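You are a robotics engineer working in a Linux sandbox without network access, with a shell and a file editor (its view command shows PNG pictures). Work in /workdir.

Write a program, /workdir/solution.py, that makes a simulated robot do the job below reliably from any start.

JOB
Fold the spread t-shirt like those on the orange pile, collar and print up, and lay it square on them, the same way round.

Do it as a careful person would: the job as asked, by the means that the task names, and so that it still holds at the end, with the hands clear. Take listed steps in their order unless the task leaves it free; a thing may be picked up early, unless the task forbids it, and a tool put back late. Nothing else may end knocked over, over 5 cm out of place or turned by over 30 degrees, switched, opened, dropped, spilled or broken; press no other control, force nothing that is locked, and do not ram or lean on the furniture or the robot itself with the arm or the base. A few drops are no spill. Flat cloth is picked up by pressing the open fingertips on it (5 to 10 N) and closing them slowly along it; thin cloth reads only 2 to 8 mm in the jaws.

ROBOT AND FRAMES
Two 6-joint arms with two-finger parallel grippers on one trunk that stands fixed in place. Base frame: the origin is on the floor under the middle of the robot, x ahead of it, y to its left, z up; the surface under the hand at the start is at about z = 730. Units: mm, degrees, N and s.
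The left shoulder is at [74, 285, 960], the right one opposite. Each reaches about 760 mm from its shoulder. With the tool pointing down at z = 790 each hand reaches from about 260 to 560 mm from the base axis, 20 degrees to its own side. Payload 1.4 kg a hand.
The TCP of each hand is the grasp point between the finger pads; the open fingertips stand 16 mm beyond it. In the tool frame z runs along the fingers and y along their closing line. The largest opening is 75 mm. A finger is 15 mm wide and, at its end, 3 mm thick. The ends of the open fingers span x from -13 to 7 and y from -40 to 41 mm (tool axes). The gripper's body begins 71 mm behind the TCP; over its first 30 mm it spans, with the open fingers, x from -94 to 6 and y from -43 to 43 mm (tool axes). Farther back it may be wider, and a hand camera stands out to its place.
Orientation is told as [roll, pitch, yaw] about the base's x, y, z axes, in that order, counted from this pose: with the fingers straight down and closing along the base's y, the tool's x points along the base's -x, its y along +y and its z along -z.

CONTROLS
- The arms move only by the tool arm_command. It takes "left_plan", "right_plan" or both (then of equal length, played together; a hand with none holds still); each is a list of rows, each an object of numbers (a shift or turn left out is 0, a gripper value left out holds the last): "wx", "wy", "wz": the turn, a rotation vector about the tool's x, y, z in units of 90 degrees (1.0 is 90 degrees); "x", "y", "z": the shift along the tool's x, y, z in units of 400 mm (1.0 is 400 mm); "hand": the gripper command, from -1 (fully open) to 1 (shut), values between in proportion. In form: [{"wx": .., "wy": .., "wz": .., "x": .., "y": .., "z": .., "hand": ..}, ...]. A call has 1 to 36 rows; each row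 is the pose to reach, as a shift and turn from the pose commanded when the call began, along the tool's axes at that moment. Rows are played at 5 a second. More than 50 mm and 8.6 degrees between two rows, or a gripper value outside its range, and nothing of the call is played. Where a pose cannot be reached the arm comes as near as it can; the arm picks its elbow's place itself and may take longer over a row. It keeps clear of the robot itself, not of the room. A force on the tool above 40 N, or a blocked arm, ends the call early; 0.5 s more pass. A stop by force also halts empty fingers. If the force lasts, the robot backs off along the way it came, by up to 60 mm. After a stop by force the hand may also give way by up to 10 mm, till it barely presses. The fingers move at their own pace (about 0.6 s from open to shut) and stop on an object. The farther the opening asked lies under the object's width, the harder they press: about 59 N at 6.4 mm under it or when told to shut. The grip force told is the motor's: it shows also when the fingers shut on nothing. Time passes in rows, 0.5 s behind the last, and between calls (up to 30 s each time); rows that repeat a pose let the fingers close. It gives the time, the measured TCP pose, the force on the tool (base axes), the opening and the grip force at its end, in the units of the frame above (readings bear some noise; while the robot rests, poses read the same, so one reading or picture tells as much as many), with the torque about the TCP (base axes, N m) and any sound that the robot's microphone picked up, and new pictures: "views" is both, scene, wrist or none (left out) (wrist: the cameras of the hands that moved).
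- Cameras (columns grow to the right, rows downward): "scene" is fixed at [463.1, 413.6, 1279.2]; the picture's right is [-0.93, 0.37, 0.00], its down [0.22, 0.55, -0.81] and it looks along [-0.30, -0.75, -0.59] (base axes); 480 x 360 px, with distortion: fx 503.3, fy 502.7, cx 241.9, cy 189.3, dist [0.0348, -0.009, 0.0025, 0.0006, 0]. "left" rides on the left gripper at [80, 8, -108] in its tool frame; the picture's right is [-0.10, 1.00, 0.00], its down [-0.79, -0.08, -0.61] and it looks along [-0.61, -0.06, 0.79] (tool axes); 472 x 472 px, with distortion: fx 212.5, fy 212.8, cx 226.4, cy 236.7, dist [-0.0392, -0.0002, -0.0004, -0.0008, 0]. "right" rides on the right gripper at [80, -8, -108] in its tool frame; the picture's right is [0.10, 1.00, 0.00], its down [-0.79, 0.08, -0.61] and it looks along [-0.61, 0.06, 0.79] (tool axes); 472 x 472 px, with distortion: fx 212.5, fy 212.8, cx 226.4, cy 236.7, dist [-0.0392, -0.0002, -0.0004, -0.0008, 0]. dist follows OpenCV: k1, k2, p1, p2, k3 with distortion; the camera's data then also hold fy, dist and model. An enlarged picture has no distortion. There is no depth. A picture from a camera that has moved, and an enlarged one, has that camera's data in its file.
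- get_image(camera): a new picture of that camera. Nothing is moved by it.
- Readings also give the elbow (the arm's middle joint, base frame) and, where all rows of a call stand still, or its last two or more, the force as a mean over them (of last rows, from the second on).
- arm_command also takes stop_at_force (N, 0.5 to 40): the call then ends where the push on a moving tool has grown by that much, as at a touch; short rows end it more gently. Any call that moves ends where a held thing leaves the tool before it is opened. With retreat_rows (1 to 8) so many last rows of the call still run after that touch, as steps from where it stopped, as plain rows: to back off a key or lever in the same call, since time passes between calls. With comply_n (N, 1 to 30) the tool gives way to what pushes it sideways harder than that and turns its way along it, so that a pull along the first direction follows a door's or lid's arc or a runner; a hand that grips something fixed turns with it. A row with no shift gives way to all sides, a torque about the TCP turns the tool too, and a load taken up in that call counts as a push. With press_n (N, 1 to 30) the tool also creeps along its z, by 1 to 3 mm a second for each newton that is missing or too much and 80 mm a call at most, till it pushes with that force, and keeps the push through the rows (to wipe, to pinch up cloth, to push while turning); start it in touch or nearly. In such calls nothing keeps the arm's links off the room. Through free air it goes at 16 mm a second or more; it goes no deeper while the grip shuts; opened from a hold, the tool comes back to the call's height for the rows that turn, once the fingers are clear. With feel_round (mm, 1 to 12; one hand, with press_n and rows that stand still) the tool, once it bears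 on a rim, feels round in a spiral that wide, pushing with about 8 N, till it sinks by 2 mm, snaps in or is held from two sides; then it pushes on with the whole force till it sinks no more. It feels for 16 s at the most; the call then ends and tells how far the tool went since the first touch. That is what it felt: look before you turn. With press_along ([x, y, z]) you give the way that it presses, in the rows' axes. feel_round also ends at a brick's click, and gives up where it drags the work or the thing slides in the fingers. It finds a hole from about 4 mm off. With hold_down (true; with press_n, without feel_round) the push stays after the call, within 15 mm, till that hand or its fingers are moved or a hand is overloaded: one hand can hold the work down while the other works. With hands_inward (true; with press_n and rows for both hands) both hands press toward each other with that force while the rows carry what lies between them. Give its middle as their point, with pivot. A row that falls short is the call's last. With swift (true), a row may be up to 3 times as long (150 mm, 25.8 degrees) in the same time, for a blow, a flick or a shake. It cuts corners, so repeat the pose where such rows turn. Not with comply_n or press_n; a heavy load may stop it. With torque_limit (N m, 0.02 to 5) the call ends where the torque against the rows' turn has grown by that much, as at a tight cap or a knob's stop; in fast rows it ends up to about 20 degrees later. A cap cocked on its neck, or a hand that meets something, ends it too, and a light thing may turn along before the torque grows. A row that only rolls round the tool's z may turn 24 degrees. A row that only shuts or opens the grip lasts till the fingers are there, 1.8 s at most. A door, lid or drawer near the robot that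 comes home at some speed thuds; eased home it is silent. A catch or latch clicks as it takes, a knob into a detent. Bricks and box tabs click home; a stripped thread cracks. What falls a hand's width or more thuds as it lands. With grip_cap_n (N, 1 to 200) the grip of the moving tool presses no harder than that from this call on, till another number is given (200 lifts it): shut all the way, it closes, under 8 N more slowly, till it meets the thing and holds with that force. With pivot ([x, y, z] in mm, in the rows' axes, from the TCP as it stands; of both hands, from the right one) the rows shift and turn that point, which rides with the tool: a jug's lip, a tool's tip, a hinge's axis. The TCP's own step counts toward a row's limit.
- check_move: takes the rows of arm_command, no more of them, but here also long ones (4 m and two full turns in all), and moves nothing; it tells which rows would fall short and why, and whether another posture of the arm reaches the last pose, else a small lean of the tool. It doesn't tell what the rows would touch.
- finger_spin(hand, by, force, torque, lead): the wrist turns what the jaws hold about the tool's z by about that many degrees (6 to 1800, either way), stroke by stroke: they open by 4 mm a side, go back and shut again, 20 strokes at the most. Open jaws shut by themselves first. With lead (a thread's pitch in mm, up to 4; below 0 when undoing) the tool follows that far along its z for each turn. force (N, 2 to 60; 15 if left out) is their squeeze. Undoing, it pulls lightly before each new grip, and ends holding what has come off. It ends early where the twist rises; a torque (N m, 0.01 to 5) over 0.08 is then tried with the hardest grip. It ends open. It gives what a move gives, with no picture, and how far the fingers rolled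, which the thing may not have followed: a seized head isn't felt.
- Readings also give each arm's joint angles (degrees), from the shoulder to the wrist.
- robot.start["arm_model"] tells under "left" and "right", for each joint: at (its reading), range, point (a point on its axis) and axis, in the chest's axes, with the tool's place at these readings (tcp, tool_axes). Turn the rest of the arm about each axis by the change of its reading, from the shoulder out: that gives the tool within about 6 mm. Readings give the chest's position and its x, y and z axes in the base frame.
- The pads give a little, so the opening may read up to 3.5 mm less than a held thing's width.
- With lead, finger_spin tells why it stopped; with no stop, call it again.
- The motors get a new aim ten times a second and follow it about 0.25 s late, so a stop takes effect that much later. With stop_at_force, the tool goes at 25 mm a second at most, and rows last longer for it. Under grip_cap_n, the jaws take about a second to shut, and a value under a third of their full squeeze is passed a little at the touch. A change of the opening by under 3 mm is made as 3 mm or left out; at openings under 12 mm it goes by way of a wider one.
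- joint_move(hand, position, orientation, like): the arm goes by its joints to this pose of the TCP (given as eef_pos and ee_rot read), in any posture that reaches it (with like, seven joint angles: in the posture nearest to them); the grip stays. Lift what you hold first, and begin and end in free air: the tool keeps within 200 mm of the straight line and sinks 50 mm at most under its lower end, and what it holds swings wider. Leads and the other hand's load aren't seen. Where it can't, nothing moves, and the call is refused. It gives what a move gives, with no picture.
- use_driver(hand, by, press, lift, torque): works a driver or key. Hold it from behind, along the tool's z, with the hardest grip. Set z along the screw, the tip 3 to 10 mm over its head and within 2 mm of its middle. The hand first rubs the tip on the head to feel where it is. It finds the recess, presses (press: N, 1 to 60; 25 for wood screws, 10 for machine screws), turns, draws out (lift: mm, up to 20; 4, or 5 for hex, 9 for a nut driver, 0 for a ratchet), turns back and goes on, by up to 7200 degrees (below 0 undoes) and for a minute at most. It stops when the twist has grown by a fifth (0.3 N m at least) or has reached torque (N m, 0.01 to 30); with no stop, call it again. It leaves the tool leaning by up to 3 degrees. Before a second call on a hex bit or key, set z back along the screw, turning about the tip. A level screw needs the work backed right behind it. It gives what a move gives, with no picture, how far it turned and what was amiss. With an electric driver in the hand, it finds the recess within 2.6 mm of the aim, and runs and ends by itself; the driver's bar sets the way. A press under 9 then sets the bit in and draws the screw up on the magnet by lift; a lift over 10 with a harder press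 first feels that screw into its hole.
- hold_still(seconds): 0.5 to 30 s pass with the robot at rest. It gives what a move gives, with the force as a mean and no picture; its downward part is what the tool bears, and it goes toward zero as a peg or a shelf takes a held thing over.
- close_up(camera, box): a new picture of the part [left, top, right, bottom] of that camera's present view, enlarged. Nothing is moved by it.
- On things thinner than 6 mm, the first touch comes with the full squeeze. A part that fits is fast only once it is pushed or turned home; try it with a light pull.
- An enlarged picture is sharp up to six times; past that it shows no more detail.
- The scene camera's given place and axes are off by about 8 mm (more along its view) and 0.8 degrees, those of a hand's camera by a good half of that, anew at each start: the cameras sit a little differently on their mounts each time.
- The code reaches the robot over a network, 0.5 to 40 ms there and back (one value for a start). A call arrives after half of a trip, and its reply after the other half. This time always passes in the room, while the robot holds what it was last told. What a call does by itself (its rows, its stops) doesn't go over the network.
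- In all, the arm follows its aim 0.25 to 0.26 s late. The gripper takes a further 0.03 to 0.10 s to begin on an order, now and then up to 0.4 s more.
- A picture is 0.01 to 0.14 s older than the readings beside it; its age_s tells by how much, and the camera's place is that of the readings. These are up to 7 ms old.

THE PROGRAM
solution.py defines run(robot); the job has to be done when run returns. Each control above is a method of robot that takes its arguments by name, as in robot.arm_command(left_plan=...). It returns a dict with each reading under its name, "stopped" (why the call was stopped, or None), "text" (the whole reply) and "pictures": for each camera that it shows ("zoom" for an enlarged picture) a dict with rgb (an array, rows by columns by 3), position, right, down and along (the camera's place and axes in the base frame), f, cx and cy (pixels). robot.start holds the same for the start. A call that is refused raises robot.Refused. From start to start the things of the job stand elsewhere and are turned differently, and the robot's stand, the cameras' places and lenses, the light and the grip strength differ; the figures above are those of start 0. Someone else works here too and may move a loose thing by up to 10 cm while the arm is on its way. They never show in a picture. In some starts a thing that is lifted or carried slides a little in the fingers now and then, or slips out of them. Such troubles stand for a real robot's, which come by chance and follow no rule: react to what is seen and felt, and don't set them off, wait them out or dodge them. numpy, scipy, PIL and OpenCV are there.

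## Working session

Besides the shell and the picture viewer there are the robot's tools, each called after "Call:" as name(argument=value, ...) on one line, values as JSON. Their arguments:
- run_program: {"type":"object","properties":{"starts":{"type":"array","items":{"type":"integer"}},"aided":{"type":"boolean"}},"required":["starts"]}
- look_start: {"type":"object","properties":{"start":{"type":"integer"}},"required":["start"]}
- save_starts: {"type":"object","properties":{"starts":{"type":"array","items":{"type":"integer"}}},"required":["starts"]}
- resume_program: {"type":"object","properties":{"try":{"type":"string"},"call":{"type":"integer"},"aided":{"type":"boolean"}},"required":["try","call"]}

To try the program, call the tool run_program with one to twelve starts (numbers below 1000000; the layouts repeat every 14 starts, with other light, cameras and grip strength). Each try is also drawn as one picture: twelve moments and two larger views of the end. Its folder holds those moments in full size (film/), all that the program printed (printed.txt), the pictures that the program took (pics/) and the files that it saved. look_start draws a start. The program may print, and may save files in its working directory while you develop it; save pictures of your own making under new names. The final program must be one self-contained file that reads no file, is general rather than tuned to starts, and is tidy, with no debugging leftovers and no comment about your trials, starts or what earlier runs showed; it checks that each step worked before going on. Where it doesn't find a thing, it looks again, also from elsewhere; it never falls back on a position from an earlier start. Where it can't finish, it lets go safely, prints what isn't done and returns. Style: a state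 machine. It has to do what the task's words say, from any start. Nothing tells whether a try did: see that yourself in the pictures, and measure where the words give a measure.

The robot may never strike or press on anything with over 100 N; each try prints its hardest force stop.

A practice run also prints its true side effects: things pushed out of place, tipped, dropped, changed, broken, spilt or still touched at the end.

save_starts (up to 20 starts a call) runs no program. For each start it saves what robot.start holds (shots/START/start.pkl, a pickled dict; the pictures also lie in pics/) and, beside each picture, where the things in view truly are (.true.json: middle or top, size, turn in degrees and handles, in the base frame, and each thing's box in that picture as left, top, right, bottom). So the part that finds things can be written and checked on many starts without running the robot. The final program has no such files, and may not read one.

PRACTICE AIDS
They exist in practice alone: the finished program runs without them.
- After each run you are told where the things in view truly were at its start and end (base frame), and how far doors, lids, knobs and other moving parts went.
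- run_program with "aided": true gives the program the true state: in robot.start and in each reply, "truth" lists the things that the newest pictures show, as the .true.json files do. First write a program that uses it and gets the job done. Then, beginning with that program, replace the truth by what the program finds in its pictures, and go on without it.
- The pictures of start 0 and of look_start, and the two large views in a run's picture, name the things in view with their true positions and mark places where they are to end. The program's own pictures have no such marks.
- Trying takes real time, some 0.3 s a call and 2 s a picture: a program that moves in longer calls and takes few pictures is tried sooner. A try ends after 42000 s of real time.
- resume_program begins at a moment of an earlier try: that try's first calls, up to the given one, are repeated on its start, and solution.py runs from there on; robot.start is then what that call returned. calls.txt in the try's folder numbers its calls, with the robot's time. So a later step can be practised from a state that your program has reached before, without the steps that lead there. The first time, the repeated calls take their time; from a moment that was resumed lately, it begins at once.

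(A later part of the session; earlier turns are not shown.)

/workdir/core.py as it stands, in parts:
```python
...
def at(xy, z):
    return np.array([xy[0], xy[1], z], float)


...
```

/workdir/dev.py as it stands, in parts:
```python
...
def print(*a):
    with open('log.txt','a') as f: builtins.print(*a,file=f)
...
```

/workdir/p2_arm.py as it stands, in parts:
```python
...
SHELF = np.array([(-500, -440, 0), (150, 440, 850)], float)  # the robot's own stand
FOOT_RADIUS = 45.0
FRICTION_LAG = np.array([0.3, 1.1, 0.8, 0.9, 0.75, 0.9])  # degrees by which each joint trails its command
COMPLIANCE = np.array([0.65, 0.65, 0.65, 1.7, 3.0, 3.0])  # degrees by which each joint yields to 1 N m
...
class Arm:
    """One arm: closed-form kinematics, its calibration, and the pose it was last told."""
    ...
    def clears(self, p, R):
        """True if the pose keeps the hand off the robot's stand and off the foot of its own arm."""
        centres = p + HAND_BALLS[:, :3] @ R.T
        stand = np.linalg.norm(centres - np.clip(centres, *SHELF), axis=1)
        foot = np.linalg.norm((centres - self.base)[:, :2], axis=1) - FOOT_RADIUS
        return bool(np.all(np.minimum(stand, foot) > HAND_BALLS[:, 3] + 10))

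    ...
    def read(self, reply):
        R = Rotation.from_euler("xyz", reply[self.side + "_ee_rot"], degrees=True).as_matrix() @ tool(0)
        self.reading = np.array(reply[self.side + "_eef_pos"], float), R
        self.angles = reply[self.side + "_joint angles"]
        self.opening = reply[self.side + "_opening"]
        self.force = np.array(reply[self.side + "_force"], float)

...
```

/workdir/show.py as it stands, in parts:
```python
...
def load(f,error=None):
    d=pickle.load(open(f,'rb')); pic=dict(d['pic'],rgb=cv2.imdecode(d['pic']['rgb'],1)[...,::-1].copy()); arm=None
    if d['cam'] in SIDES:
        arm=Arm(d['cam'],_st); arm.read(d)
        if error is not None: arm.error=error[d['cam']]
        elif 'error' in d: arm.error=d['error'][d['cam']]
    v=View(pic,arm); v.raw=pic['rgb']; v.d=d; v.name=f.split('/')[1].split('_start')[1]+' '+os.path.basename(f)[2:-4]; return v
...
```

```bash
cd /workdir; cat p5_job.py
```

```text
# ---------------------------------------------------------------- the job

PILE_TOP = TABLE + 60
PILE_FORM = [187.0, 166.0, PILE_TOP - 4]
SQUARE = np.array([(-1, -1), (1, -1), (1, 1), (-1, 1)]) * 90.0
WIDTH, DEPTH = 168.0, 185.0  # of the folded shirt
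FOLD = WIDTH / 2
MIDDLE = np.array([185.0, 0.0])  # of the spread shirt's weight
GYRATION = 140.0
DRAG_SPOTS = [(50, 35), (60, 100), (100, 160), (125, 195), (170, 115), (235, 115), (300, 115), (365, 115), (365, 40)]
READY_ANGLE = 42.0
FLIP_GRIPS = {"left": (368.0, FOLD + 5), "right": (60.0, FOLD + 5)}
FLIP_OPENING, EDGE_OPENING = 50.0, 48.0
WORK_Y, HEM_Y = 75.0, 100.0
HANG = (222.0, 1045.0)
LAY = [(245.0, 1022.0), (400.0, 895.0), (510.0, 785.0), (552.0, 748.0)]

# A grip on an edge: its place, the edge's outward direction, the hand's yaw, how far in it bites, the hand's least tilt.
Edge = namedtuple("Edge", "uv outward yaw bite tilt", defaults=[-30])
SIDE_EDGES = {"left": Edge(np.array([370.0, HALF_BODY]), 90, 0, 27), "right": Edge(np.array([130.0, 221.4]), 58, -32, 30)}
SIDE_LOOP = {"left": 8.0, "right": 14.0}  # cloth taken up by the fold's round

# Yaw, tilt and roll that keep the hands apart while they hold both shoulders.
RISING = {"left": (-25, 33, -10), "right": (30, 14, 22)}
ALOFT = {"left": (5, 15, -33), "right": (18, 24, 30)}
LANDING = {"left": (3, 20, -30), "right": (20, 28, 30)}
# The shoulders' way, as distance from the hem and height: the draw, on to the top of the arc, and down.
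DRAW, ARC_UP, ARC_DOWN, LANDED = (262, 150), [(185, 150), (140, 135)], [(100, 105), (68, 62)], (48, 20)
CORNER = 7.0
BITE_ROLL, BITE_SLIDE, BITE_DEPTH, BITE_CLEARANCE = 40.0, 32.0, 18.0, 4.0
LIFT, ARCH = 140.0, [(40, 78), (110, 38)]

SURVEY_SPOTS = [(440, 30), (490, 110), (400, -50)]
PILE_SPOTS = [(360, -420), (460, -320), (330, -550)]
MOST_DRAGS, MOST_SETBACKS = 8, 5

# The form that each state works on, its nominal sizes, and the directions in which it may lie.
FORMS = {"shift": (spread_shape, [], range(-180, 180, 6)),
         "side": (flipped_shape, [FOLD] * 2, range(60, 121, 6)),
         "halve": (strip_shape, [FOLD] * 4, range(60, 121, 6)),
         "carry": (folded_shape, [DEPTH, WIDTH, CLOTH + 12], range(-180, 180, 6))}
LEFT_TO_DO = {"survey": "the shirt is not folded", "shift": "the shirt is not folded", "flip": "the shirt is not folded",
              "side": "the shirt is only partly folded", "halve": "the shirt is only partly folded",
              "carry": "the shirt is not on the pile", "inspect": "the shirt does not lie square on the pile"}


def attitude(yaw, skew, tilt, roll):
    return tool(yaw + skew, 0, roll) @ turn([0, -tilt, 0])


def dragged(pose, spots, moves, steps=8):
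    """Middle and direction of the spread shirt after a fingertip has dragged each spot by each move."""
    finger, middle = np.array(spots, float), np.tile(place(pose, MIDDLE), (len(spots), 1))
    angle, step = np.full(len(spots), pose[2]), moves / steps
    for _ in range(steps):
        arm = finger - middle
        spin = (arm[:, 0] * step[:, 1] - arm[:, 1] * step[:, 0]) / (GYRATION ** 2 + (arm ** 2).sum(1))
        c, s = np.cos(spin), np.sin(spin)
        finger = finger + step
        middle = finger - np.c_[c * arm[:, 0] - s * arm[:, 1], s * arm[:, 0] + c * arm[:, 1]]
        angle = angle + np.degrees(spin)
    return middle, angle


def find_folded(view, form):
    """The folded shirt of about this form that a view shows print up, or None; the print tells which end is which."""
    pose = search([view], *folded_shape(np.r_[0, 0, 0, form]), range(0, 360, 10), 6.0)[0]
    middle = place(pose, (form[0] / 2, 0))
    ink = view.ink(middle, form[2])
    if ink is None:
        return None
    angle = wrap(pose[2] + 90 * np.round(wrap(bearing(ink - middle) - pose[2]) / 90))
    return np.r_[middle - heading(angle) * form[0] / 2, angle, form]


class Job:
    """The state machine: each state is a method that returns the name of the next."""

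    def __init__(self, robot):
        self.hands = Hands(robot)
        self.arms = self.hands.arms
        self.first = self.hands.views(robot.start)
        self.shape, self.shirt = spread_shape, None
        self.pile = self.pile_middle = None
        self.drags, self.setbacks = 0, []

    def step(self, state):
        """Carry out one state; trouble leads to recover, and too much of it to give_up."""
        try:
            return getattr(self, state)()
        except (Trouble, self.hands.robot.Refused) as trouble:
            print(f"{state}: {trouble}")
            self.note("TROUBLE", trouble)
            self.setbacks.append(state)
            if state == "give_up":
                return None
            return "recover" if len(self.setbacks) < MOST_SETBACKS else "give_up"

    def note(self, *things):
        pass

    def note_look(self, *cameras):
        pass

    # ------------------------------------------------------------ seeing

    def look_at(self, sights):
        """Pictures from each hand's (point, yaw, distance)."""
        poses = {side: self.arms[side].viewing(*sight) for side, sight in sights.items()}
        self.hands.go(poses, dict.fromkeys(poses, OPEN), rest=1)
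        return self.hands.look(*poses)

    def overview(self, middle, distance=400.0):
        x, y = np.clip(middle, (380, -60), (500, 120))
        return self.look_at({"left": (at((x, y + 150), CLOTH), -10, distance),
                             "right": (at((x, y - 150), CLOTH), 10, distance)}) + self.hands.look("scene")

    def without_pile(self, views):
        for view in views:
            for z in (TABLE, PILE_TOP):
                view.ignore(self.pile_middle + SQUARE, z)
        return views

    def outline(self, shirt=None):
        return self.shape(self.shirt if shirt is None else shirt)

    def middle(self):
        polygon = self.outline()[0]
        return (polygon.min(0) + polygon.max(0)) / 2

    def locate(self, views, spread, swing=18):
        """Find the shirt in the form that it should have by now, and measure that form."""
        guess = self.shirt.copy()
        if likeness(views, *self.outline()) < 0.6:
            form = self.outline(np.r_[0, 0, 0, guess[3:]])
            guess[:3] = search(views, *form, guess[2] + np.arange(-swing, swing + 1, 6))[0]
        shirt = fit(self.shape, guess, spread, views, rough=20.0)[0]
        like = likeness(views, *self.outline(shirt))
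        self.note("located", shirt, like, likeness(views, *self.outline()))
        if like < 0.6:
            raise Trouble("the shirt does not look as it should")
        self.shirt = shirt

    def track(self, view):
        """The shirt's pose as one hand's camera sees it from close by."""
        form = self.shirt[3:]
        self.without_pile([view])
        pose = fit(lambda p: self.shape(np.r_[p, form]), self.shirt[:3], (7, 7, 1.5), [view])[0]
        like = likeness([view], *self.outline(np.r_[pose, form]), reach=280)
        self.note("tracked", view.arm.side, pose - self.shirt[:3], like)
        if like < 0.45:
            raise Trouble("the shirt has been moved")
        return np.r_[pose, form]

    def pile_view(self, middle, second=False):
        return self.look_at({"right": (at(middle, PILE_TOP), *((-50, 270) if second else (0, 340)))})[0]

    def find_pile(self):
        """Measure the pile's top shirt, looking first where the pile was last seen."""
        for spot in ([] if self.pile is None else [self.pile_middle]) + PILE_SPOTS:
            views = [self.pile_view(spot)]
            views[0].ignore(*self.outline())
            guess = find_folded(views[0], PILE_FORM)
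            if guess is None:
                continue
            views.append(self.pile_view(place(guess, (guess[3] / 2, 0)), second=True))
            views[1].ignore(*self.outline())
            pile = fit(folded_shape, guess, [20, 20, 10, 10, 10, 2], views)[0]
            self.note("pile", pile, likeness(views, *folded_shape(pile)))
            if likeness(views, *folded_shape(pile)) > 0.75:
                self.pile, self.pile_middle = pile, place(pile, (pile[3] / 2, 0))
                return
        raise Trouble("the pile is not to be seen")

    def find_hem(self, hem):
        """The frame at the middle of the hem, as both hands see it while they hold the shoulders over it."""
        views = self.hands.look(*SIDES)
        half = self.shirt[[4, 6]].mean()
        for view in views:
            view.keep_edges(place(hem, [(-120, -half - 45), (50, -half - 45), (50, half + 45), (-120, half + 45)]), CLOTH + 3)
        end = np.array([(-300, -half), (0, -half), (0, half), (-300, half)])
        found, _, agree = fit(lambda p: (place(p, end), CLOTH + 3), hem, [12, 18, 4], views, rough=20.0)
        self.note("hem", found, found - hem, agree, [len(view.edge) for view in views])
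        return found

    # ------------------------------------------------------------ handling

    def hover(self, poses):
        """Bring the open hands over these poses; returns each one's picture."""
        if not all(poses.values()):
            raise Trouble("the shirt lies out of reach")
        self.hands.move({side: [self.arms[side].holding(p + R @ FINGERTIP + UP * lift, R) for lift in (HOVER + 40, HOVER)]
                         for side, (p, R) in poses.items()}, dict.fromkeys(poses, OPEN), rest=1)
        return dict(zip(poses, self.hands.look(*poses)))

    def pinch(self, poses, opening, slides):
        """Press the fingertips on the cloth and close them along it, each hand sliding as told meanwhile."""
        self.hands.go({side: raised(pose, 48) for side, pose in poses.items()}, dict.fromkeys(poses, opening))
        self.hands.press(poses, PINCH_FORCE)
        like = max(likeness([view], *self.outline(), reach=280) for view in self.without_pile(self.hands.look(*poses)))
        self.note("pressed", like)
        if like < 0.4:
            raise Trouble("the shirt has been moved")
        before = {side: self.arms[side].tip[:2] for side in poses}
        shares = np.linspace(0, 1, 6)[1:]
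        paths = {}
        for side in poses:
            arm, slide = self.arms[side], at(slides[side], 0)
            paths[side] = [(arm.told[0] + slide * share, arm.told[1]) for share in shares]
            arm.goal = arm.goal[0] + slide, arm.goal[1]
        self.hands.send(paths, dict.fromkeys(poses, opening * (1 - shares)))
        self.hands.grip(dict.fromkeys(poses, SHUT))
        self.note_look(*poses)
        self.check_hold(poses, "the fingers did not catch the cloth")
        return np.mean([self.arms[side].tip[:2] - before[side] - slides[side] for side in poses], axis=0)

    def check_hold(self, sides, complaint="the cloth slipped from the fingers"):
        if any(self.arms[side].opening < 1.0 for side in sides):
            raise Trouble(complaint)

    def take_edges(self, edges):
        """Take the cloth by its edge: one finger bears on it, the other sweeps the edge in from the table."""
        def poses_at(points):
            return {side: self.arms[side].touching(at(points[side] + outward[side] * (EDGE_OPENING / 2 - edge.bite), CLOTH),
                                                   wrap(self.shirt[2] + edge.yaw), least=edge.tilt)
                    for side, edge in edges.items()}

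        outward = {side: heading(self.shirt[2] + edge.outward) for side, edge in edges.items()}
        points = {side: place(self.shirt, edge.uv) for side, edge in edges.items()}
        poses = poses_at(points)
        for side, view in self.hover(poses).items():
            point = place(self.track(view), edges[side].uv)
            points[side] = point + outward[side] * (view.border(point, outward[side], CLOTH) or 0)
        poses = {side: pose or poses[side] for side, pose in poses_at(points).items()}
        self.shirt[:2] += self.pinch(poses, EDGE_OPENING, {side: -outward[side] * EDGE_OPENING / 2 for side in edges})

    def release(self, opening, sweep=(0, 0), lift=0.0):
        """Let go with both hands, brush over what was pinched so that it falls flat, and rise."""
        self.check_hold(SIDES)
        self.note_look(*SIDES, "scene")
        self.hands.grip(dict.fromkeys(SIDES, opening))
        goals = {side: arm.goal for side, arm in self.arms.items()}
        self.hands.move({side: [self.arms[side].holding(p + R @ FINGERTIP + at(np.multiply(sweep, share), z), R)
                                for share, z in ((0.5, lift), (1, lift), (1.1, 35), (0.5, 110))]
                         for side, (p, R) in goals.items()}, step=28.0)

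    def drag(self, side, route):
        other = SIDES[side == "left"]
        self.hands.go({side: raised(route[0], HOVER), other: PARK[other]}, {side: SHUT})
        self.hands.press({side: route[0]}, 4.0)
        arm = self.arms[side]
        depth = arm.told[0][2] - arm.nudged(*route[0], -arm.error[:6])[0][2]
        told = [arm.nudged(*raised(pose, depth), -arm.error[:6]) for pose in route[1:]]
        self.hands.send(subdivide({side: arm.told}, {side: told}, 22.0, 7.5))
        arm.goal = route[-1]
        self.hands.go({side: raised(route[-1], HOVER)}, step=35.0)

    def flip_poses(self, shirts):
        return {side: self.arms[side].touching(at(place(shirt, FLIP_GRIPS[side]), CLOTH), wrap(shirt[2]))
                for side, shirt in shirts.items()}

    def ready_to_flip(self):
        poses = self.flip_poses(dict.fromkeys(SIDES, self.shirt))
        return all(poses.values()) and gap(self.arms, poses) > 45 and all(R[2, 2] < -0.92 for _, R in poses.values())

    def bite(self):
        """Slide one finger under the fold of the halved shirt and close the other on it from above."""
        arm, yaw, out = self.arms["right"], self.shirt[2] + 90, heading(self.shirt[2])
        across = tool(yaw, 0, BITE_ROLL)[:, 1] * OPEN / 2
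        pose = arm.touching(at(place(self.shirt, (self.shirt[3] + 15, 0)), TABLE + 1) + across, yaw, roll=BITE_ROLL)
        self.track(self.hover({"right": pose})["right"])
        self.hands.go({"right": raised(pose, 45)})
        self.hands.press({"right": pose}, 3.0)
        skimming = raised(pose, arm.tip[2] - (pose[0] + pose[1] @ FINGERTIP)[2] + BITE_CLEARANCE)
        self.hands.go({"right": raised(skimming, 12)})
        self.hands.go({"right": skimming})
        self.note_look("right")
        self.hands.go({"right": (skimming[0] - at(out, 0) * BITE_SLIDE, skimming[1])}, step=12.0)
        shares = np.linspace(0, 1, 7)[1:]
        self.hands.send({"right": [(arm.told[0] - across * (1, 1, 0.75) * share, arm.told[1]) for share in shares]},
                        {"right": OPEN * (1 - shares)})
        self.hands.grip({"right": SHUT})
        self.note_look("right")
        arm.goal = arm.pose
        self.check_hold(["right"], "the fingers did not catch the fold")

    def let_go(self):
        """Set down what is held, open the hands and take them up and away."""
        def tips(height):
            return {side: self.arms[side].holding(at(self.arms[side].tip, height(self.arms[side].tip)), self.arms[side].goal[1])
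                    for side in held or SIDES}

        def resting(tip):
            over_pile = self.pile is not None and np.linalg.norm(tip[:2] - self.pile_middle) < 190
            return min(tip[2] + 3, (PILE_TOP if over_pile else TABLE) + 30)

        held = [side for side, arm in self.arms.items() if 1.0 <= arm.opening < 15]
        if held:
            self.hands.go(tips(resting), step=25.0)
            self.hands.grip(dict.fromkeys(held, 40.0))
        held = []
        self.hands.go(tips(lambda tip: max(tip[2], PILE_TOP + 110)), step=28.0)
        self.hands.reset()
        self.hands.go(PARK, dict.fromkeys(SIDES, OPEN))

    # ------------------------------------------------------------ states

    def survey(self):
        first, self.first = self.first, []
        for spot in SURVEY_SPOTS:
            views = self.overview(spot)
            pose = search(views, mirrored(PATTERN), CLOTH, range(-180, 180, 6))[0]
            self.shirt, _, agree = fit(spread_shape, pose, [40, 40, 10], views, rough=20.0)
            self.note("spread", self.shirt, agree, likeness(views, *self.outline()))
            if likeness(views, *self.outline()) > 0.5:
                break
        else:
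            raise Trouble("no spread shirt is to be seen")
        x, y = np.clip(place(self.shirt, MIDDLE), (380, -60), (480, 120))
        views += self.look_at({"left": (at((x, y + 130), CLOTH), -70, 340), "right": (at((x, y - 130), CLOTH), 70, 340)})
        views += self.look_at({"left": (at((x + 60, y + 150), CLOTH), 35, 280),
                               "right": (at((x - 40, y - 150), CLOTH), -30, 280)})
        self.shirt, errors, agree = fit(spread_shape, self.shirt, [40, 40, 10], first + views, learn=True)
        self.note("calibrated", self.shirt, agree, *errors.values())
        if any(share < 0.6 for share, view in zip(agree, first + views) if view.arm and len(view.edge) > 60):
            raise Trouble("the pictures of the shirt do not agree")
        for arm, error in errors.items():
            arm.error = error
            arm.goal = arm.pose
        self.find_pile()
        return "shift"

    def shift(self):
        self.locate(self.without_pile(self.overview(self.middle())), [40, 40, 10], swing=60)
        if self.ready_to_flip():
            return "flip"
        middle = place(self.shirt, MIDDLE)
        goal = np.array([np.clip(middle[0], 445, 470), max(np.clip(middle[1], 0, 100), self.pile_middle[1] + 360)])
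        spots = np.array([(u, v * sign) for u, v in DRAG_SPOTS for sign in (1, -1)], float)
        moves = np.array([heading(a) * d for a in range(0, 360, 10) for d in range(40, 281, 20)])
        uv, move = np.repeat(spots, len(moves), 0), np.tile(moves, (len(spots), 1))
        xy = place(self.shirt, uv)
        ends, angles = dragged(self.shirt, xy, move)
        length = np.linalg.norm(move, axis=1)
        pushing = ((mirrored(PATTERN)[:, None] - uv) * local(np.r_[0, 0, self.shirt[2]], move)).sum(2).max(0) / length
        cost = ((((ends - goal) / [18, 45]) ** 2).sum(1) + (wrap(angles - READY_ANGLE) / 7) ** 2
                + (length / 120) ** 2 + (pushing / 90) ** 2)
        self.drags += 1
        for k in np.argsort(cost)[:400 if self.drags <= MOST_DRAGS else 0]:
            for side, arm in self.arms.items():
                yaw = bearing(xy[k] + move[k] / 2 - arm.base[:2])
                route = [arm.touching(at(xy[k] + move[k] * share, CLOTH), yaw, 34) for share in (0, 0.5, 1)]
                if all(route) and min(p[0] for p, _ in route) > 265:
                    self.note("drag", side, uv[k], move[k], ends[k], angles[k], cost[k])
                    self.drag(side, route)
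                    self.shirt = np.r_[place(np.r_[ends[k], angles[k]], -MIDDLE), angles[k]]
                    return "shift"
        raise Trouble("the shirt cannot be slid within reach")

    def flip(self):
        poses = self.flip_poses(dict.fromkeys(SIDES, self.shirt))
        closer = self.flip_poses({side: self.track(view) for side, view in self.hover(poses).items()})
        self.pinch({side: closer[side] or poses[side] for side in SIDES}, FLIP_OPENING, dict.fromkeys(SIDES, (0, 0)))
        left, right = (self.arms[side].tip[:2] for side in SIDES)
        middle, angle, half = (left + right) / 2, bearing(left - right), np.linalg.norm(left - right) / 2 + 1.5

        def follow(stations, **pace):
            self.hands.move({side: [self.arms[side].holding(at(xy + sign * half * heading(yaw), z), tool(yaw))
                                    for xy, z, yaw in stations] for side, sign in zip(SIDES, (1, -1))}, **pace)
            self.check_hold(SIDES)

        hang = np.array([HANG[0], WORK_Y])
        follow([(middle, 790, angle)], step=25.0)
        follow([(middle + (hang - middle) * share, z, angle + (90 - angle) * spun)
                for share, z, spun in ((0, 900, 0.2), (0.2, 1000, 0.6), (0.5, HANG[1], 0.9), (1, HANG[1], 1))], step=32.0, rest=2)
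        self.note_look("scene")
        follow([(np.array([x, WORK_Y]), z, 90) for x, z in LAY], step=27.0)
        self.release(45.0, lift=10.0)
        self.shape = flipped_shape
        self.shirt = np.array([LAY[-1][0] + 27 - FOLD, WORK_Y - 215, 90, FOLD, FOLD])
        return "side"

    def side(self):
        self.locate(self.without_pile(self.overview((400, self.middle()[1]))), [30, 30, 8, 15, 15])
        top, bottom = WIDTH - self.shirt[3], WIDTH - 4 - self.shirt[4]
        self.take_edges(SIDE_EDGES)
        routes = {}
        for side, edge in SIDE_EDGES.items():
            u, v = edge.uv - heading(edge.outward) * edge.bite
            fold = top + (bottom - top) * u / LENGTH + SIDE_LOOP[side]
            routes[side] = [self.arms[side].holding(
                at(place(self.shirt, (u, fold + (v - fold) * np.cos(a))), CLOTH + 14 * a / np.pi + max(v - fold, 35) * 0.75 * np.sin(a)),
                tool(self.shirt[2] + edge.yaw * np.cos(a))) for a in np.radians([40, 65, 90, 115, 140, 160, 180])]
        self.hands.move(routes, step=25.0)
        self.release(36.0, heading(self.shirt[2] - 90) * 40)
        self.shape, self.shirt = strip_shape, np.r_[self.shirt, top, bottom]
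        return "halve"

    def halve(self):
        self.locate(self.without_pile(self.overview(self.middle())), [20, 20, 5, 8, 8, 20, 20])
        top, bottom = (self.shirt[5:7] - self.shirt[3:5]) / 2
        width = self.shirt[3:7].sum() / 2
        self.take_edges({"left": Edge(np.array([20.0, self.shirt[5] - CORNER]), 150, -120, 30, 32),
                         "right": Edge(np.array([20.0, CORNER - self.shirt[3]]), 220, -50, 30, 8)})
        across = {side: local(self.shirt, self.arms[side].tip[:2])[1] - top for side in SIDES}
        line = np.r_[place(self.shirt, (0, top)), self.shirt[2] + np.degrees((bottom - top) / LENGTH)]
        draw = LENGTH - (HEM_Y - line[1]) / heading(line[2])[1]
        hem = np.r_[place(line, (LENGTH - draw, 0)), line[2]]

        def follow(stations, **pace):
            self.hands.move({side: [self.arms[side].holding(at(place(hem, (-back, across[side])), CLOTH + height),
                                                            attitude(hem[2] - 90, *attitudes[side]))
                                    for back, height, attitudes in stations] for side in SIDES}, step=25.0, **pace)
            self.check_hold(SIDES)

        lifted = LENGTH - draw - 28
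        follow([(lifted, 35, RISING), ((lifted + DRAW[0]) / 2, DRAW[1] * 0.7, ALOFT), (*DRAW, ALOFT), (*DRAW, ALOFT)]
               + [(*point, ALOFT) for point in ARC_UP], rest=1)
        hem = self.find_hem(hem)
        follow([(*point, ALOFT) for point in ARC_DOWN] + [(*LANDED, LANDING)])
        self.release(36.0, heading(hem[2]) * 15, 25.0)
        self.shape = folded_shape
        self.shirt = np.r_[hem[:2], hem[2] - 180, DEPTH, width + 4, CLOTH + 12]
        self.hands.go({"left": self.arms["left"].holding(self.arms["left"].tip + (0, 150, 60), tool(-10))})
        self.hands.go({"left": PARK["left"]})
        return "carry"

    def carry(self):
        self.find_pile()
        views = [view for yaw, ahead in ((0, 0), (45, 40))
                 for view in self.look_at({"right": (at(place(self.shirt, (DEPTH / 2 + ahead, 0)), CLOTH), yaw, 290)})]
        self.locate(self.without_pile(views), [20, 20, 5, 12, 8, 1])
        self.bite()
        arm = self.arms["right"]
        start, yaw, spin = arm.tip[:2], self.shirt[2] + 90, wrap(self.pile[2] - self.shirt[2])
        out, (u, v) = heading(self.shirt[2]), local(self.shirt, start)
        self.note("bite", self.shirt[3] - u, v)
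        end = self.pile[3] - BITE_DEPTH
        route = [(start + out * 25, 25, 0), (place(self.pile, (-105, -160)), 35, 0.1), (place(self.pile, (-125, -50)), 50, 0.55),
                 (place(self.pile, (-90, v)), LIFT * 0.8, 0.95), (place(self.pile, (-20, v)), LIFT, 1)]
        lay = ARCH + [(end - 20, 26), (end, 18)]
        self.hands.move({"right": [arm.holding(at(xy, TABLE + z), tool(yaw + spin * share, 0, BITE_ROLL)) for xy, z, share in route]},
                        step=28.0)
        self.check_hold(["right"])
        self.note_look("scene", "right")

        def laying(along, z):
            tip = at(place(self.pile, (along, v)), PILE_TOP + z)
            for roll in np.arange(BITE_ROLL, -21, -5):
                R = tool(yaw + spin, 0, roll)
                if arm.clears(tip - R @ FINGERTIP, R):
                    break
            return arm.holding(tip, R)

        self.hands.move({"right": [laying(*point) for point in lay]}, step=20.0)
        self.note_look("right")
        self.hands.grip({"right": 40.0})
        p, R = arm.goal
        back = p + R @ FINGERTIP - R[:, 2] * 40 + at(heading(self.pile[2]), 0) * 8
        self.hands.move({"right": [arm.holding(back, R), arm.holding(back + UP * 90, R)]}, step=20.0)
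        return "inspect"

    def inspect(self):
        views = [self.pile_view(self.pile_middle), self.pile_view(self.pile_middle, second=True)]
        laid = fit(folded_shape, np.r_[self.pile[:5], PILE_TOP + 12], [20, 20, 8, 15, 15, 1], views, rough=20.0)[0]
        self.note("laid", laid - self.pile, likeness(views, *folded_shape(laid)))
        self.note_look("scene")
        return None

    def recover(self):
        """Let go, see what form the shirt is in, and go on from there."""
        self.let_go()
        if self.pile is None:
            return "survey"
        for spot in SURVEY_SPOTS:
            views, found = self.without_pile(self.overview(spot)), []
            for state, (shape, sizes, angles) in FORMS.items():
                shirt = np.r_[search(views, *shape(np.r_[0, 0, 0, sizes]), angles)[0], sizes]
                shirt = fit(shape, shirt, [20, 20, 6] + [8] * len(sizes), views, rough=20.0)[0]
                found.append((likeness(views, *shape(shirt)), state, shape, shirt))
            self.note("forms", *[(state, round(like, 2)) for like, state, _, _ in found])
            like, state, shape, shirt = max(found, key=lambda entry: entry[0])
            if like > 0.75:
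                self.shape, self.shirt = shape, shirt
                return state
        return "inspect" if {"carry", "inspect"} & set(self.setbacks) else "give_up"

    def give_up(self):
        print("Not done:", next(LEFT_TO_DO[state] for state in reversed(self.setbacks) if state in LEFT_TO_DO))
        self.let_go()
        return None


def run(robot):
    job, state = Job(robot), "survey"
    while state:
        state = job.step(state)
```

```bash
cd /workdir; cat mock.py; cat solution.py; cat wrap.py; cat build.sh; cat stage.py show.py t9.py t10.py
```

```text
import pickle,sys,copy,traceback
import core,os,solution
from core import *
np.set_printoptions(precision=0,suppress=True,linewidth=200)
L=pickle.load(open('tmp/layouts.pkl','rb'))
class Refused(Exception): pass
class Mock:
    Refused=Refused
    def __init__(s,k):
        s.start=pickle.load(open(f'shots/{k}/start.pkl','rb')); s.arms={h:Arm(h,s.start) for h in SIDES}
        s.pose={h:s.arms[h].reading for h in SIDES}; s.op={h:75. for h in SIDES}; s.t=0; s.pile=np.r_[L[k][1][0]+90,L[k][1][1],180,187,166,785.]
        s.mount={}
        for h in SIDES:
            pic=s.start['pictures'][h]; p,R=s.pose[h]
            s.mount[h]=(R.T@(np.array(pic['position'])-p),R.T@np.array([pic['right'],pic['down'],pic['along']]).T)
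        s.job=None; s.truth=L[k][0]; s.state='survey'; s.stats={}; s.calls=0; s.pics=0
    def reply(s,cams=()):
        r={'stopped':None,'text':'','time_s':s.t,'pictures':{}}
        for h in SIDES:
            p,R=s.pose[h]; r[h+'_eef_pos']=p; r[h+'_ee_rot']=Rotation.from_matrix(R@tool(0).T).as_euler('xyz',degrees=True)
            r[h+'_opening']=max(s.op[h],3.); r[h+'_force']=[0,0,max(0,(738-(p+R@FINGERTIP)[2])*.6)]; r[h+'_grip_force']=10; r[h+'_joint angles']=[0]*7
        for c in cams:
            s.pics+=1
            pic=dict(s.start['pictures'][c]); img=np.full_like(pic['rgb'],150)
            if c in SIDES:
                p,R=s.pose[c]; A=R@s.mount[c][1]; pic.update(position=p+R@s.mount[c][0],right=A[:,0],down=A[:,1],along=A[:,2])
            pic['rgb']=img; v=View(pic)
            u=np.mgrid[:img.shape[0],:img.shape[1]][::-1].reshape(2,-1).T; key=(c,)
            if key not in s.__dict__.setdefault('rays',{}): s.rays[key]=v.rays(u)
            shirt=spread_shape(s.truth) if s.state=='survey' else s.job.shape(s.job.shirt)
            ink=(place(s.pile,[(100,-50),(145,-50),(145,50),(100,50)]),785)
            for (poly,z),col in ((shirt,(220,120,50)),(folded_shape(s.pile),(220,120,50)),(ink,(90,70,140))):
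                g=v.ground(s.rays[key],z); M=np.zeros((2400,2400),np.uint8); cv2.fillPoly(M,[np.round((poly+[200,1200]-0.5)*8).astype(np.int32)],1,shift=3)
                gi=np.clip(g+[200,1200],0,2399).astype(int); img.reshape(-1,3)[M[gi[:,1],gi[:,0]]>0]=col
            r['pictures'][c]=pic
        return r
    def get_image(s,camera): return {'pictures':s.reply([camera])['pictures']}
    def joint_move(s,**kw): return s.reply()
    def hold_still(s,seconds): s.t+=seconds; return s.reply()
    def arm_command(s,left_plan=None,right_plan=None,views=None,**kw):
        plans={h:p for h,p in zip(SIDES,(left_plan,right_plan)) if p}; base=dict(s.pose); n=len(next(iter(plans.values()))); assert n<=36 and all(len(p)==n for p in plans.values())
        st=s.stats.setdefault(s.state,dict(gap=999,bad=0,t=0)); st['t']+=n*.2+.5; s.calls+=1
        for i in range(n):
            for h,pl in plans.items():
                r=pl[i]; p,R=base[h]; q=(p+R@np.array([r['x'],r['y'],r['z']])*400,R@turn(np.array([r['wx'],r['wy'],r['wz']])*90))
                assert np.linalg.norm(q[0]-s.pose[h][0])<50 and np.linalg.norm(turn_of(q[1].T@s.pose[h][1]))<8.6
                s.pose[h]=q; s.op[h]=(1-r['hand'])*37.5 if 'hand' in r else s.op[h]
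                a=s.arms[h].posture(*q)[0]; lim=s.arms[h].limits; c=q[0]+HAND_BALLS[:,:3]@q[1].T
                if a[2]<15 or np.any(a<lim[:,0]+1) or np.any(a>lim[:,1]-1) or np.any(np.linalg.norm(c-np.clip(c,*SHELF),axis=1)<HAND_BALLS[:,3]):
                    st['bad']+=1; st['eg']=(h,q[0].round().tolist(),a.round().tolist())
            st['gap']=min(st['gap'],round(gap(s.arms,s.pose)))
            if os.environ.get('GAP')==s.state: print(s.calls,i,round(gap(s.arms,s.pose)),[(s.pose[h][0].round().tolist(),round(np.degrees(np.arccos(-s.pose[h][1][2,2])))) for h in SIDES])
        s.t+=n*.2+.5
        return s.reply({'wrist':list(plans),'both':list(plans)+['scene'],'scene':['scene']}.get(views,()))
core.FRICTION_LAG[:]=0.01
core.Arm.resync=lambda self: setattr(self,'told',self.reading)
for k in map(int,sys.argv[2:] or range(14)):
    if os.environ.get('VARY'): solution.vary(k)
    m=Mock(k); job=m.job=Job(m); state='survey'
    if sys.argv[1]=='v': job.note=lambda *a: print('   ',*a)
    try:
        n=0
        while state and n<14: m.state=state; state=job.step(state) if hasattr(job,'step') else getattr(job,state)(); n+=1
    except Trouble as e: print('TROUBLE',m.state,e)
    print(k,'t=%.0f calls %d pics %d'%(m.t,m.calls,m.pics),' '.join(f"{n}:{v['gap']}"+(f"!{v['bad']}{v['eg']}" if v['bad'] else '') for n,v in m.stats.items()))
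import sys; sys.path.insert(0,'/workdir')
import wrap, core
LOW=dict(DRAW=(288,125),ARC_UP=[(190,132),(140,122)],ARC_DOWN=[(100,98),(68,60)])
HI=dict(ARC_UP=[(185,160),(140,150)],ARC_DOWN=[(95,122),(60,75)])
AR=dict(ARCH=[(50,102),(110,72)])
MD=dict(ARCH=[(45,85),(110,55)])
V={0:dict(),1:dict(LOW,**MD),2:dict(AR),3:dict(HI,LANDED=(38,20),**MD),4:dict(LOW,LANDED=(56,20),**AR),5:dict(LANDED=(38,20),**MD),
   6:dict(HI,BITE_CLEARANCE=6,**AR),7:dict(LOW,BITE_CLEARANCE=2),8:dict(AR,CORNER=10),9:dict(HI,CORNER=10,**MD),10:dict(LOW,LANDED=(38,20),CORNER=10),11:dict(MD,BITE_SLIDE=40)}
D={k:getattr(core,k) for v in V.values() for k in v}
def vary(s):
    v=V.get(s%14,{})
    for k,x in {**D,**v}.items(): setattr(core,k,x)
    return {k:x for k,x in v.items()}
def run(robot): wrap.main(robot,vary)
"""Development wrapper: logs, pickles and variants around core.py."""
import os, pickle, time, traceback, glob, re, shutil
import numpy as np, cv2
import core
np.set_printoptions(precision=1,suppress=True,linewidth=200)
def log(*a):
    with open('log.txt','a') as f: print(*[round(float(x),2) if isinstance(x,float) else x for x in a],file=f)
class Spy:
    def __init__(s,robot): s.r=robot; s.start=robot.start; s.Refused=robot.Refused; s.job=None; s.state='start'; s.n=0; s.k=0; s.trace=[]; s.t0=time.time(); s.last=robot.start; s.keep(robot.start)
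    def keep(s,rep):
        for name,pic in (rep.get('pictures') or {}).items():
            d={k:v for k,v in rep.items() if k not in('pictures','text','arm_model')}; d['cam']=name
            d['pic']=dict(pic,rgb=cv2.imencode('.png',pic['rgb'][...,::-1])[1])
            if s.job: d['error']={h:a.error.copy() for h,a in s.job.arms.items()}
            pickle.dump(d,open('v_%03d_%s_%s.pkl'%(s.k,s.state,name),'wb')); s.k+=1
        for t in rep.get('truth') or []:
            if 'neck' in t:
                now=np.r_[t['centre'],t['top_z'],t['neck'],np.ravel([c[:2] for c in t['own_corners']])].astype(int)
                if np.abs(now-s.__dict__.get('tr',0)).max()>2: s.tr=now; log('      T mid',now[:3],'top',now[3],'neck',now[4:7],'hem',now[7:11],'slv',now[11:])
                break
    def __getattr__(s,name):
        f=getattr(s.r,name)
        def call(**kw):
            s.n+=1
            try: rep=f(**kw)
            except s.Refused as e: log('REFUSED',name,e); raise
            if name=='get_image': pass
            elif name=='joint_move': log('  joint_move',kw['hand'],rep['stopped'])
            else:
                out=[]
                for h in core.SIDES:
                    if h+'_plan' in kw:
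                        a=s.job.arms[h]; r=kw[h+'_plan'][-1]; p,R=a.told
                        told=(p+R@np.array([r['x'],r['y'],r['z']])*400,R@core.turn(np.array([r['wx'],r['wy'],r['wz']])*90))
                        a.read(rep); s.trace.append(dict(n=s.n,state=s.state,side=h,told=told,before=a.told,reading=a.reading,goal=a.goal,pose=a.pose,F=rep[h+'_force'],M=rep[h+'_wrist_torque'],press='press_n' in kw,rows=len(kw[h+'_plan']),op=rep[h+'_opening'],stop=rep['stopped']))
                        out.append('%s tip%s err%s told%s F%s op %.1f/%.0f'%(h[0],a.tip.round().astype(int).tolist(),(a.pose[0]-a.goal[0]).round().astype(int).tolist(),(told[0]-a.reading[0]).round().astype(int).tolist(),np.round(rep[h+'_force']).astype(int).tolist(),rep[h+'_opening'],rep[h+'_grip_force']))
                log('  #%d t%.1f r%d %s%s'%(s.n,rep['time_s'],time.time()-s.t0,'P ' if 'press_n' in kw else '',' | '.join(out).replace(', ',',')),'STOP '+rep['stopped'] if rep['stopped'] else '')
                pickle.dump(s.trace,open('trace.pkl','wb'))
            s.last={**{k:v for k,v in s.last.items() if k not in('pictures','truth')},**rep}; s.keep(s.last)
            return rep
        return call
def key(rep): return '%.1f_%.1f_%.1f'%(rep['time_s'],rep['left_eef_pos'][0],rep['right_eef_pos'][0])
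def main(robot,vary=None,until=None):
    start=int(re.search(r'start(\d+)',os.getcwd()).group(1)); shutil.copy(core.__file__,'core_used.py')
    if vary: log('variant',vary(start))
    core.Job.note=lambda self,*a: log('  >',*a); core.Job.note_look=lambda self,*c: self.hands.look(*c)
    spy=Spy(robot); state='survey'
    if robot.start['time_s']>1:
        saved=[pickle.load(open(f,'rb')) for f in glob.glob('/workdir/runs/*_start%d/state_*.pkl'%start)]
        t,state,blob=min(saved,key=lambda d:abs(d[0]-robot.start['time_s'])); job=pickle.loads(blob); job.hands.robot=spy; log('resumed',t,robot.start['time_s'],state)
    else: job=core.Job(spy)
    spy.job=job; n=0
    try:
        while state and state!=until and n<40:
            log('==',state,'after call',spy.n); spy.state=state; n+=1
            job.hands.robot=None; pickle.dump((spy.last['time_s'],state,pickle.dumps(job)),open('state_%02d_%s.pkl'%(n,state),'wb')); job.hands.robot=spy
            state=job.step(state) if hasattr(job,'step') else getattr(job,state)()
    except Exception as e:
        log(traceback.format_exc()); print(state,repr(e)[:150])
    print('end',state,'t=%.0f real=%.0f'%(spy.last['time_s'],time.time()-spy.t0))
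cat p1_head.py p2_arm.py p3_vision.py p4_motion.py p5_job.py > core.py
# stage.py RUN STATE [res] [starts]: overhead picture from the overview taken in STATE
from show import *
import re
run,state=sys.argv[1:3]; res=float(sys.argv[3]) if len(sys.argv)>3 else 1.3
ims=[];lab=[]
for d in sorted(glob.glob(f'runs/{run}_start*'),key=lambda d:int(d.split('start')[1])):
    if len(sys.argv)>4 and d.split('start')[1] not in sys.argv[4:]: continue
    fs=files(d[5:],'*_'+state+'_*')
    if not fs: continue
    if state=='inspect':
        v=load([f for f in fs if 'right' in f][0]); T=[t for t in v.d.get('truth',[]) if 'size' in t]
        pc=np.array(T[0]['centre'][:2]) if T else v.ground(np.array([[0,-.45,1]]),800)[0]
        im=top([v],805,pc[0]-160,pc[0]+150,pc[1]-150,pc[1]+150,res)
        c=pc+[-8,-4]; cv2.rectangle(im,(int((pc[1]+150-c[1]-84)/res),int((pc[0]+150-c[0]-94)/res)),(int((pc[1]+150-c[1]+84)/res),int((pc[0]+150-c[0]+94)/res)),(255,255,0))
    elif state=='carry':
        im=top([load(fs[2])],742,350,620,-100,190,res)
    else:
        k=[i for i in range(len(fs)-2) if 'left' in fs[i] and 'right' in fs[i+1] and 'scene' in fs[i+2]]
        k=k[-1] if state=='shift' else k[0]
        vs=[load(f) for f in fs[k:k+2]]
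        box={'shift':(180,740,-230,400),'side':(220,640,-200,320),'halve':(340,600,-180,290),'carry':(340,620,-110,190),'drape':(330,640,-200,320)}[state]
        im=top(vs,738,*box,res)
    ims.append(im); lab.append(d.split('start')[1])
mont(ims,max(1,min(len(ims),1300//ims[0].shape[1])),labels=lab)
import pickle,glob,sys,os,cv2,numpy as np
from core import *
from mont import mont
np.set_printoptions(precision=1,suppress=True,linewidth=200)
_st=pickle.load(open('/workdir/shots/0/start.pkl','rb'))
def load(f,error=None):
    d=pickle.load(open(f,'rb')); pic=dict(d['pic'],rgb=cv2.imdecode(d['pic']['rgb'],1)[...,::-1].copy()); arm=None
    if d['cam'] in SIDES:
        arm=Arm(d['cam'],_st); arm.read(d)
        if error is not None: arm.error=error[d['cam']]
        elif 'error' in d: arm.error=d['error'][d['cam']]
    v=View(pic,arm); v.raw=pic['rgb']; v.d=d; v.name=f.split('/')[1].split('_start')[1]+' '+os.path.basename(f)[2:-4]; return v
def files(run,pat='*'): return sorted(glob.glob(f'/workdir/runs/{run}/v_{pat}.pkl'.replace('/workdir/','')))
def draw(v,shapes=(),edges=True):
    im=v.raw[...,::-1].copy()
    if edges and len(v.edge):
        for p in v.pixels(v.ground(v.edge,733),733): cv2.circle(im,(int(round(p[0])),int(round(p[1]))),1,(0,255,0),-1)
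    for poly,z in shapes:
        pts=np.vstack([np.linspace(a,b,12) for a,b in zip(poly,np.roll(poly,-1,0))]); px=v.pixels(pts,z)
        for a,b in zip(px[:-1],px[1:]):
            if a[0]!=-9 and b[0]!=-9: cv2.line(im,tuple(np.round(a).astype(int).tolist()),tuple(np.round(b).astype(int).tolist()),(255,255,0),1)
    return im
def top(views,z,x0,x1,y0,y1,res=1.0):
    """orthophoto, +x up, +y left; each point from the view that sees it most steeply"""
    xy=np.stack(np.meshgrid(np.arange(x1,x0,-res),np.arange(y1,y0,-res),indexing='ij'),-1).astype(float)
    out=np.zeros(xy.shape[:2]+(3,),np.uint8); best=np.full(xy.shape[:2],1e9)
    for v in views:
        px=v.pixels(xy,z); im=cv2.remap(v.raw,px[...,0],px[...,1],cv2.INTER_LINEAR); seen=cv2.remap(1-v.hidden,px[...,0],px[...,1],cv2.INTER_NEAREST)>0
        d=np.linalg.norm(xy-v.camera()[0][:2],axis=2); m=seen&(d<best); out[m]=im[m][:,::-1]; best[m]=d[m]
    return out
if __name__=='__main__':
    vs=[load(f) for a in sys.argv[3:] for f in files(*a.split(':'))]
    mont([v.raw[...,::-1] for v in vs],int(sys.argv[1]),h=int(sys.argv[2]) or None,labels=[v.name for v in vs])
import sys,re,numpy as np
run=sys.argv[1]
for s in map(int,sys.argv[2:] or range(12)):
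    try: L=open(f'runs/{run}_start{s}/log.txt').read()
    except: continue
    if '== halve' not in L: continue
    pre=L[:L.index('== halve')]; T0=[l for l in pre.split('\n') if ' T mid' in l][-1]
    seg=L[L.index('== halve'):]; seg=seg[:seg.index('== carry')] if '== carry' in seg else seg
    out=[]; tips=''
    for l in [T0]+seg.split('\n'):
        if ' tip[' in l and '|' in l: tips=[np.array(eval(x)) for x in re.findall(r'tip(\[[^]]*\])',l)]
        if ' T mid' in l:
            n=np.array(re.findall(r'-?\d+',l),float); hem=n[7:11].reshape(2,2); d=hem[1]-hem[0]
            out.append('hem(%d,%d)%+3.0f'%(*hem.mean(0),np.degrees(np.arctan2(d[1],d[0])))+(' L%d,%d R%d,%d'%(*tips[0][:2],*tips[1][:2]) if len(tips) and len(out) in (1,2) else ''))
    print(s,' | '.join(out))
# per start: bundle before the bite and shirt at the end, from the truth kept with the pictures
import sys,re,pickle,glob,numpy as np
run=sys.argv[1]
def tr(f):
    T=pickle.load(open(f,'rb')).get('truth',[]); s=[t for t in T if 'neck' in t]; p=[t for t in T if 'size' in t]
    return (s[0] if s else None),(max(p,key=lambda t:t['centre'][2]) if p else None)
def desc(t,ax):
    c=np.array(t['corners'])[:,:2]; hem=np.array(t['own_corners'])[:2,:2].mean(0); a=np.array(ax,float); b=np.array([-a[1],a[0]])
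    o=np.argsort(c@a); back,front=c[o[:2]],c[o[2:]]; back=back[np.argsort(back@b)]; front=front[np.argsort(front@b)]
    d=back[1]-back[0]; ang=np.degrees(np.arctan2(-d@a,d@b)); r=np.radians(ang); a2=np.cos(r)*a+np.sin(r)*b; b2=np.array([-a2[1],a2[0]]); m=back.mean(0)
    n=np.array(t['neck'][:2])-m
    return 'ang%+3.0f w %3.0f/%3.0f len %3.0f/%3.0f neck %3.0f,%+3.0f hem %3.0f,%+3.0f'%(ang,np.linalg.norm(d),(front[1]-front[0])@b2,*((front-m)@a2),n@a2,n@b2,(hem-m)@a2,(hem-m)@b2),m
for d in sorted(glob.glob(f'runs/{run}_start*'),key=lambda d:int(d.split('start')[1])):
    f=sorted(glob.glob(d+'/v_*carry_right.pkl')); g=sorted(glob.glob(d+'/v_*inspect_right.pkl')); L=open(d+'/log.txt').read()
    if len(f)<3: continue
    b,p0=tr(f[2])[0],tr(f[0])[1]; line='%2s B %s'%(d.split('start')[1],desc(b,(0,1))[0])
    m=re.search(r'> bite (\S+) (\S+)',L)
    if m: line+=' bite %3.0f,%+3.0f'%tuple(map(float,m.groups()))
    if g:
        e,p=tr(g[0]); s,m=desc(e,(1,0)); line+=' | E %s fold %+3.0f,%+3.0f top %d pile%+d'%(s,*(m-np.array(p0['centre'][:2])+(99.5,0)),e['top_z'],p['centre'][0]-p0['centre'][0] if p else 0)
    print(line)
```

```bash
cd /workdir; python - <<'E'
s=open('p2_arm.py').read()
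s=s.replace("FOOT_RADIUS = 45.0\n","FOOT_RADIUS, FOOT_TOP = 45.0, 960.0\n")
s=s.replace("""        foot = np.linalg.norm((centres - self.base)[:, :2], axis=1) - FOOT_RADIUS
""","""        foot = np.linalg.norm(centres - np.clip(centres, at(self.base, 0), at(self.base, FOOT_TOP)), axis=1) - FOOT_RADIUS
""")
open('p2_arm.py','w').write(s)
E
sh build.sh; python - <<'E'
import pickle,sys
sys.path.insert(0,'/workdir')
from core import *
st=pickle.load(open('/workdir/shots/0/start.pkl','rb'))
a=Arm('right',st); print(a.base,a.shoulder,a.links)
E
(VARY=1 timeout 560 python mock.py q 0 1 2 3 4 5 6 > tmp/m1.txt 2>&1 &  VARY=1 timeout 560 python mock.py q 7 8 9 10 11 12 13 > tmp/m2.txt 2>&1; wait); cat tmp/m1.txt tmp/m2.txt
```

```text
[  59.88  -299.924  919.3  ] (np.float64(20.00025159845745), np.float64(960.2)) [np.float64(264.00047348449965), np.float64(252.2724913397892), np.float64(74.02106167158163)]
0 t=135 calls 78 pics 42 survey:46 shift:160 flip:75 side:54 halve:15 carry:288 inspect:536
1 t=132 calls 78 pics 42 survey:62 shift:170 flip:80 side:55 halve:13 carry:289 inspect:483
2 t=131 calls 76 pics 42 survey:48 shift:163 flip:80 side:59 halve:15 carry:293 inspect:492
3 t=132 calls 78 pics 42 survey:73 shift:173 flip:75 side:57 halve:16 carry:289 inspect:500
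4 t=135 calls 79 pics 42 survey:47 shift:163 flip:66 side:55 halve:18 carry:288 inspect:506
5 t=131 calls 76 pics 42 survey:74 shift:172 flip:76 side:56 halve:17 carry:286 inspect:480
6 t=132 calls 78 pics 42 survey:82 shift:174 flip:54 side:57 halve:19 carry:286 inspect:498
7 t=134 calls 79 pics 42 survey:54 shift:167 flip:78 side:56 halve:13 carry:292 inspect:499
8 t=143 calls 86 pics 45 survey:58 shift:128 flip:76 side:54 halve:9 carry:287 inspect:473
9 t=134 calls 78 pics 42 survey:46 shift:164 flip:86 side:56 halve:8 carry:290 inspect:512
10 t=136 calls 81 pics 42 survey:60 shift:169 flip:81 side:56 halve:10 carry:287 inspect:535
11 t=145 calls 86 pics 45 survey:67 shift:170 flip:102 side:55 halve:15 carry:287 inspect:473
12 t=135 calls 80 pics 42 survey:43 shift:163 flip:68 side:55 halve:15 carry:286 inspect:508
13 t=134 calls 78 pics 42 survey:40 shift:155 flip:81 side:56 halve:14 carry:287 inspect:510
```

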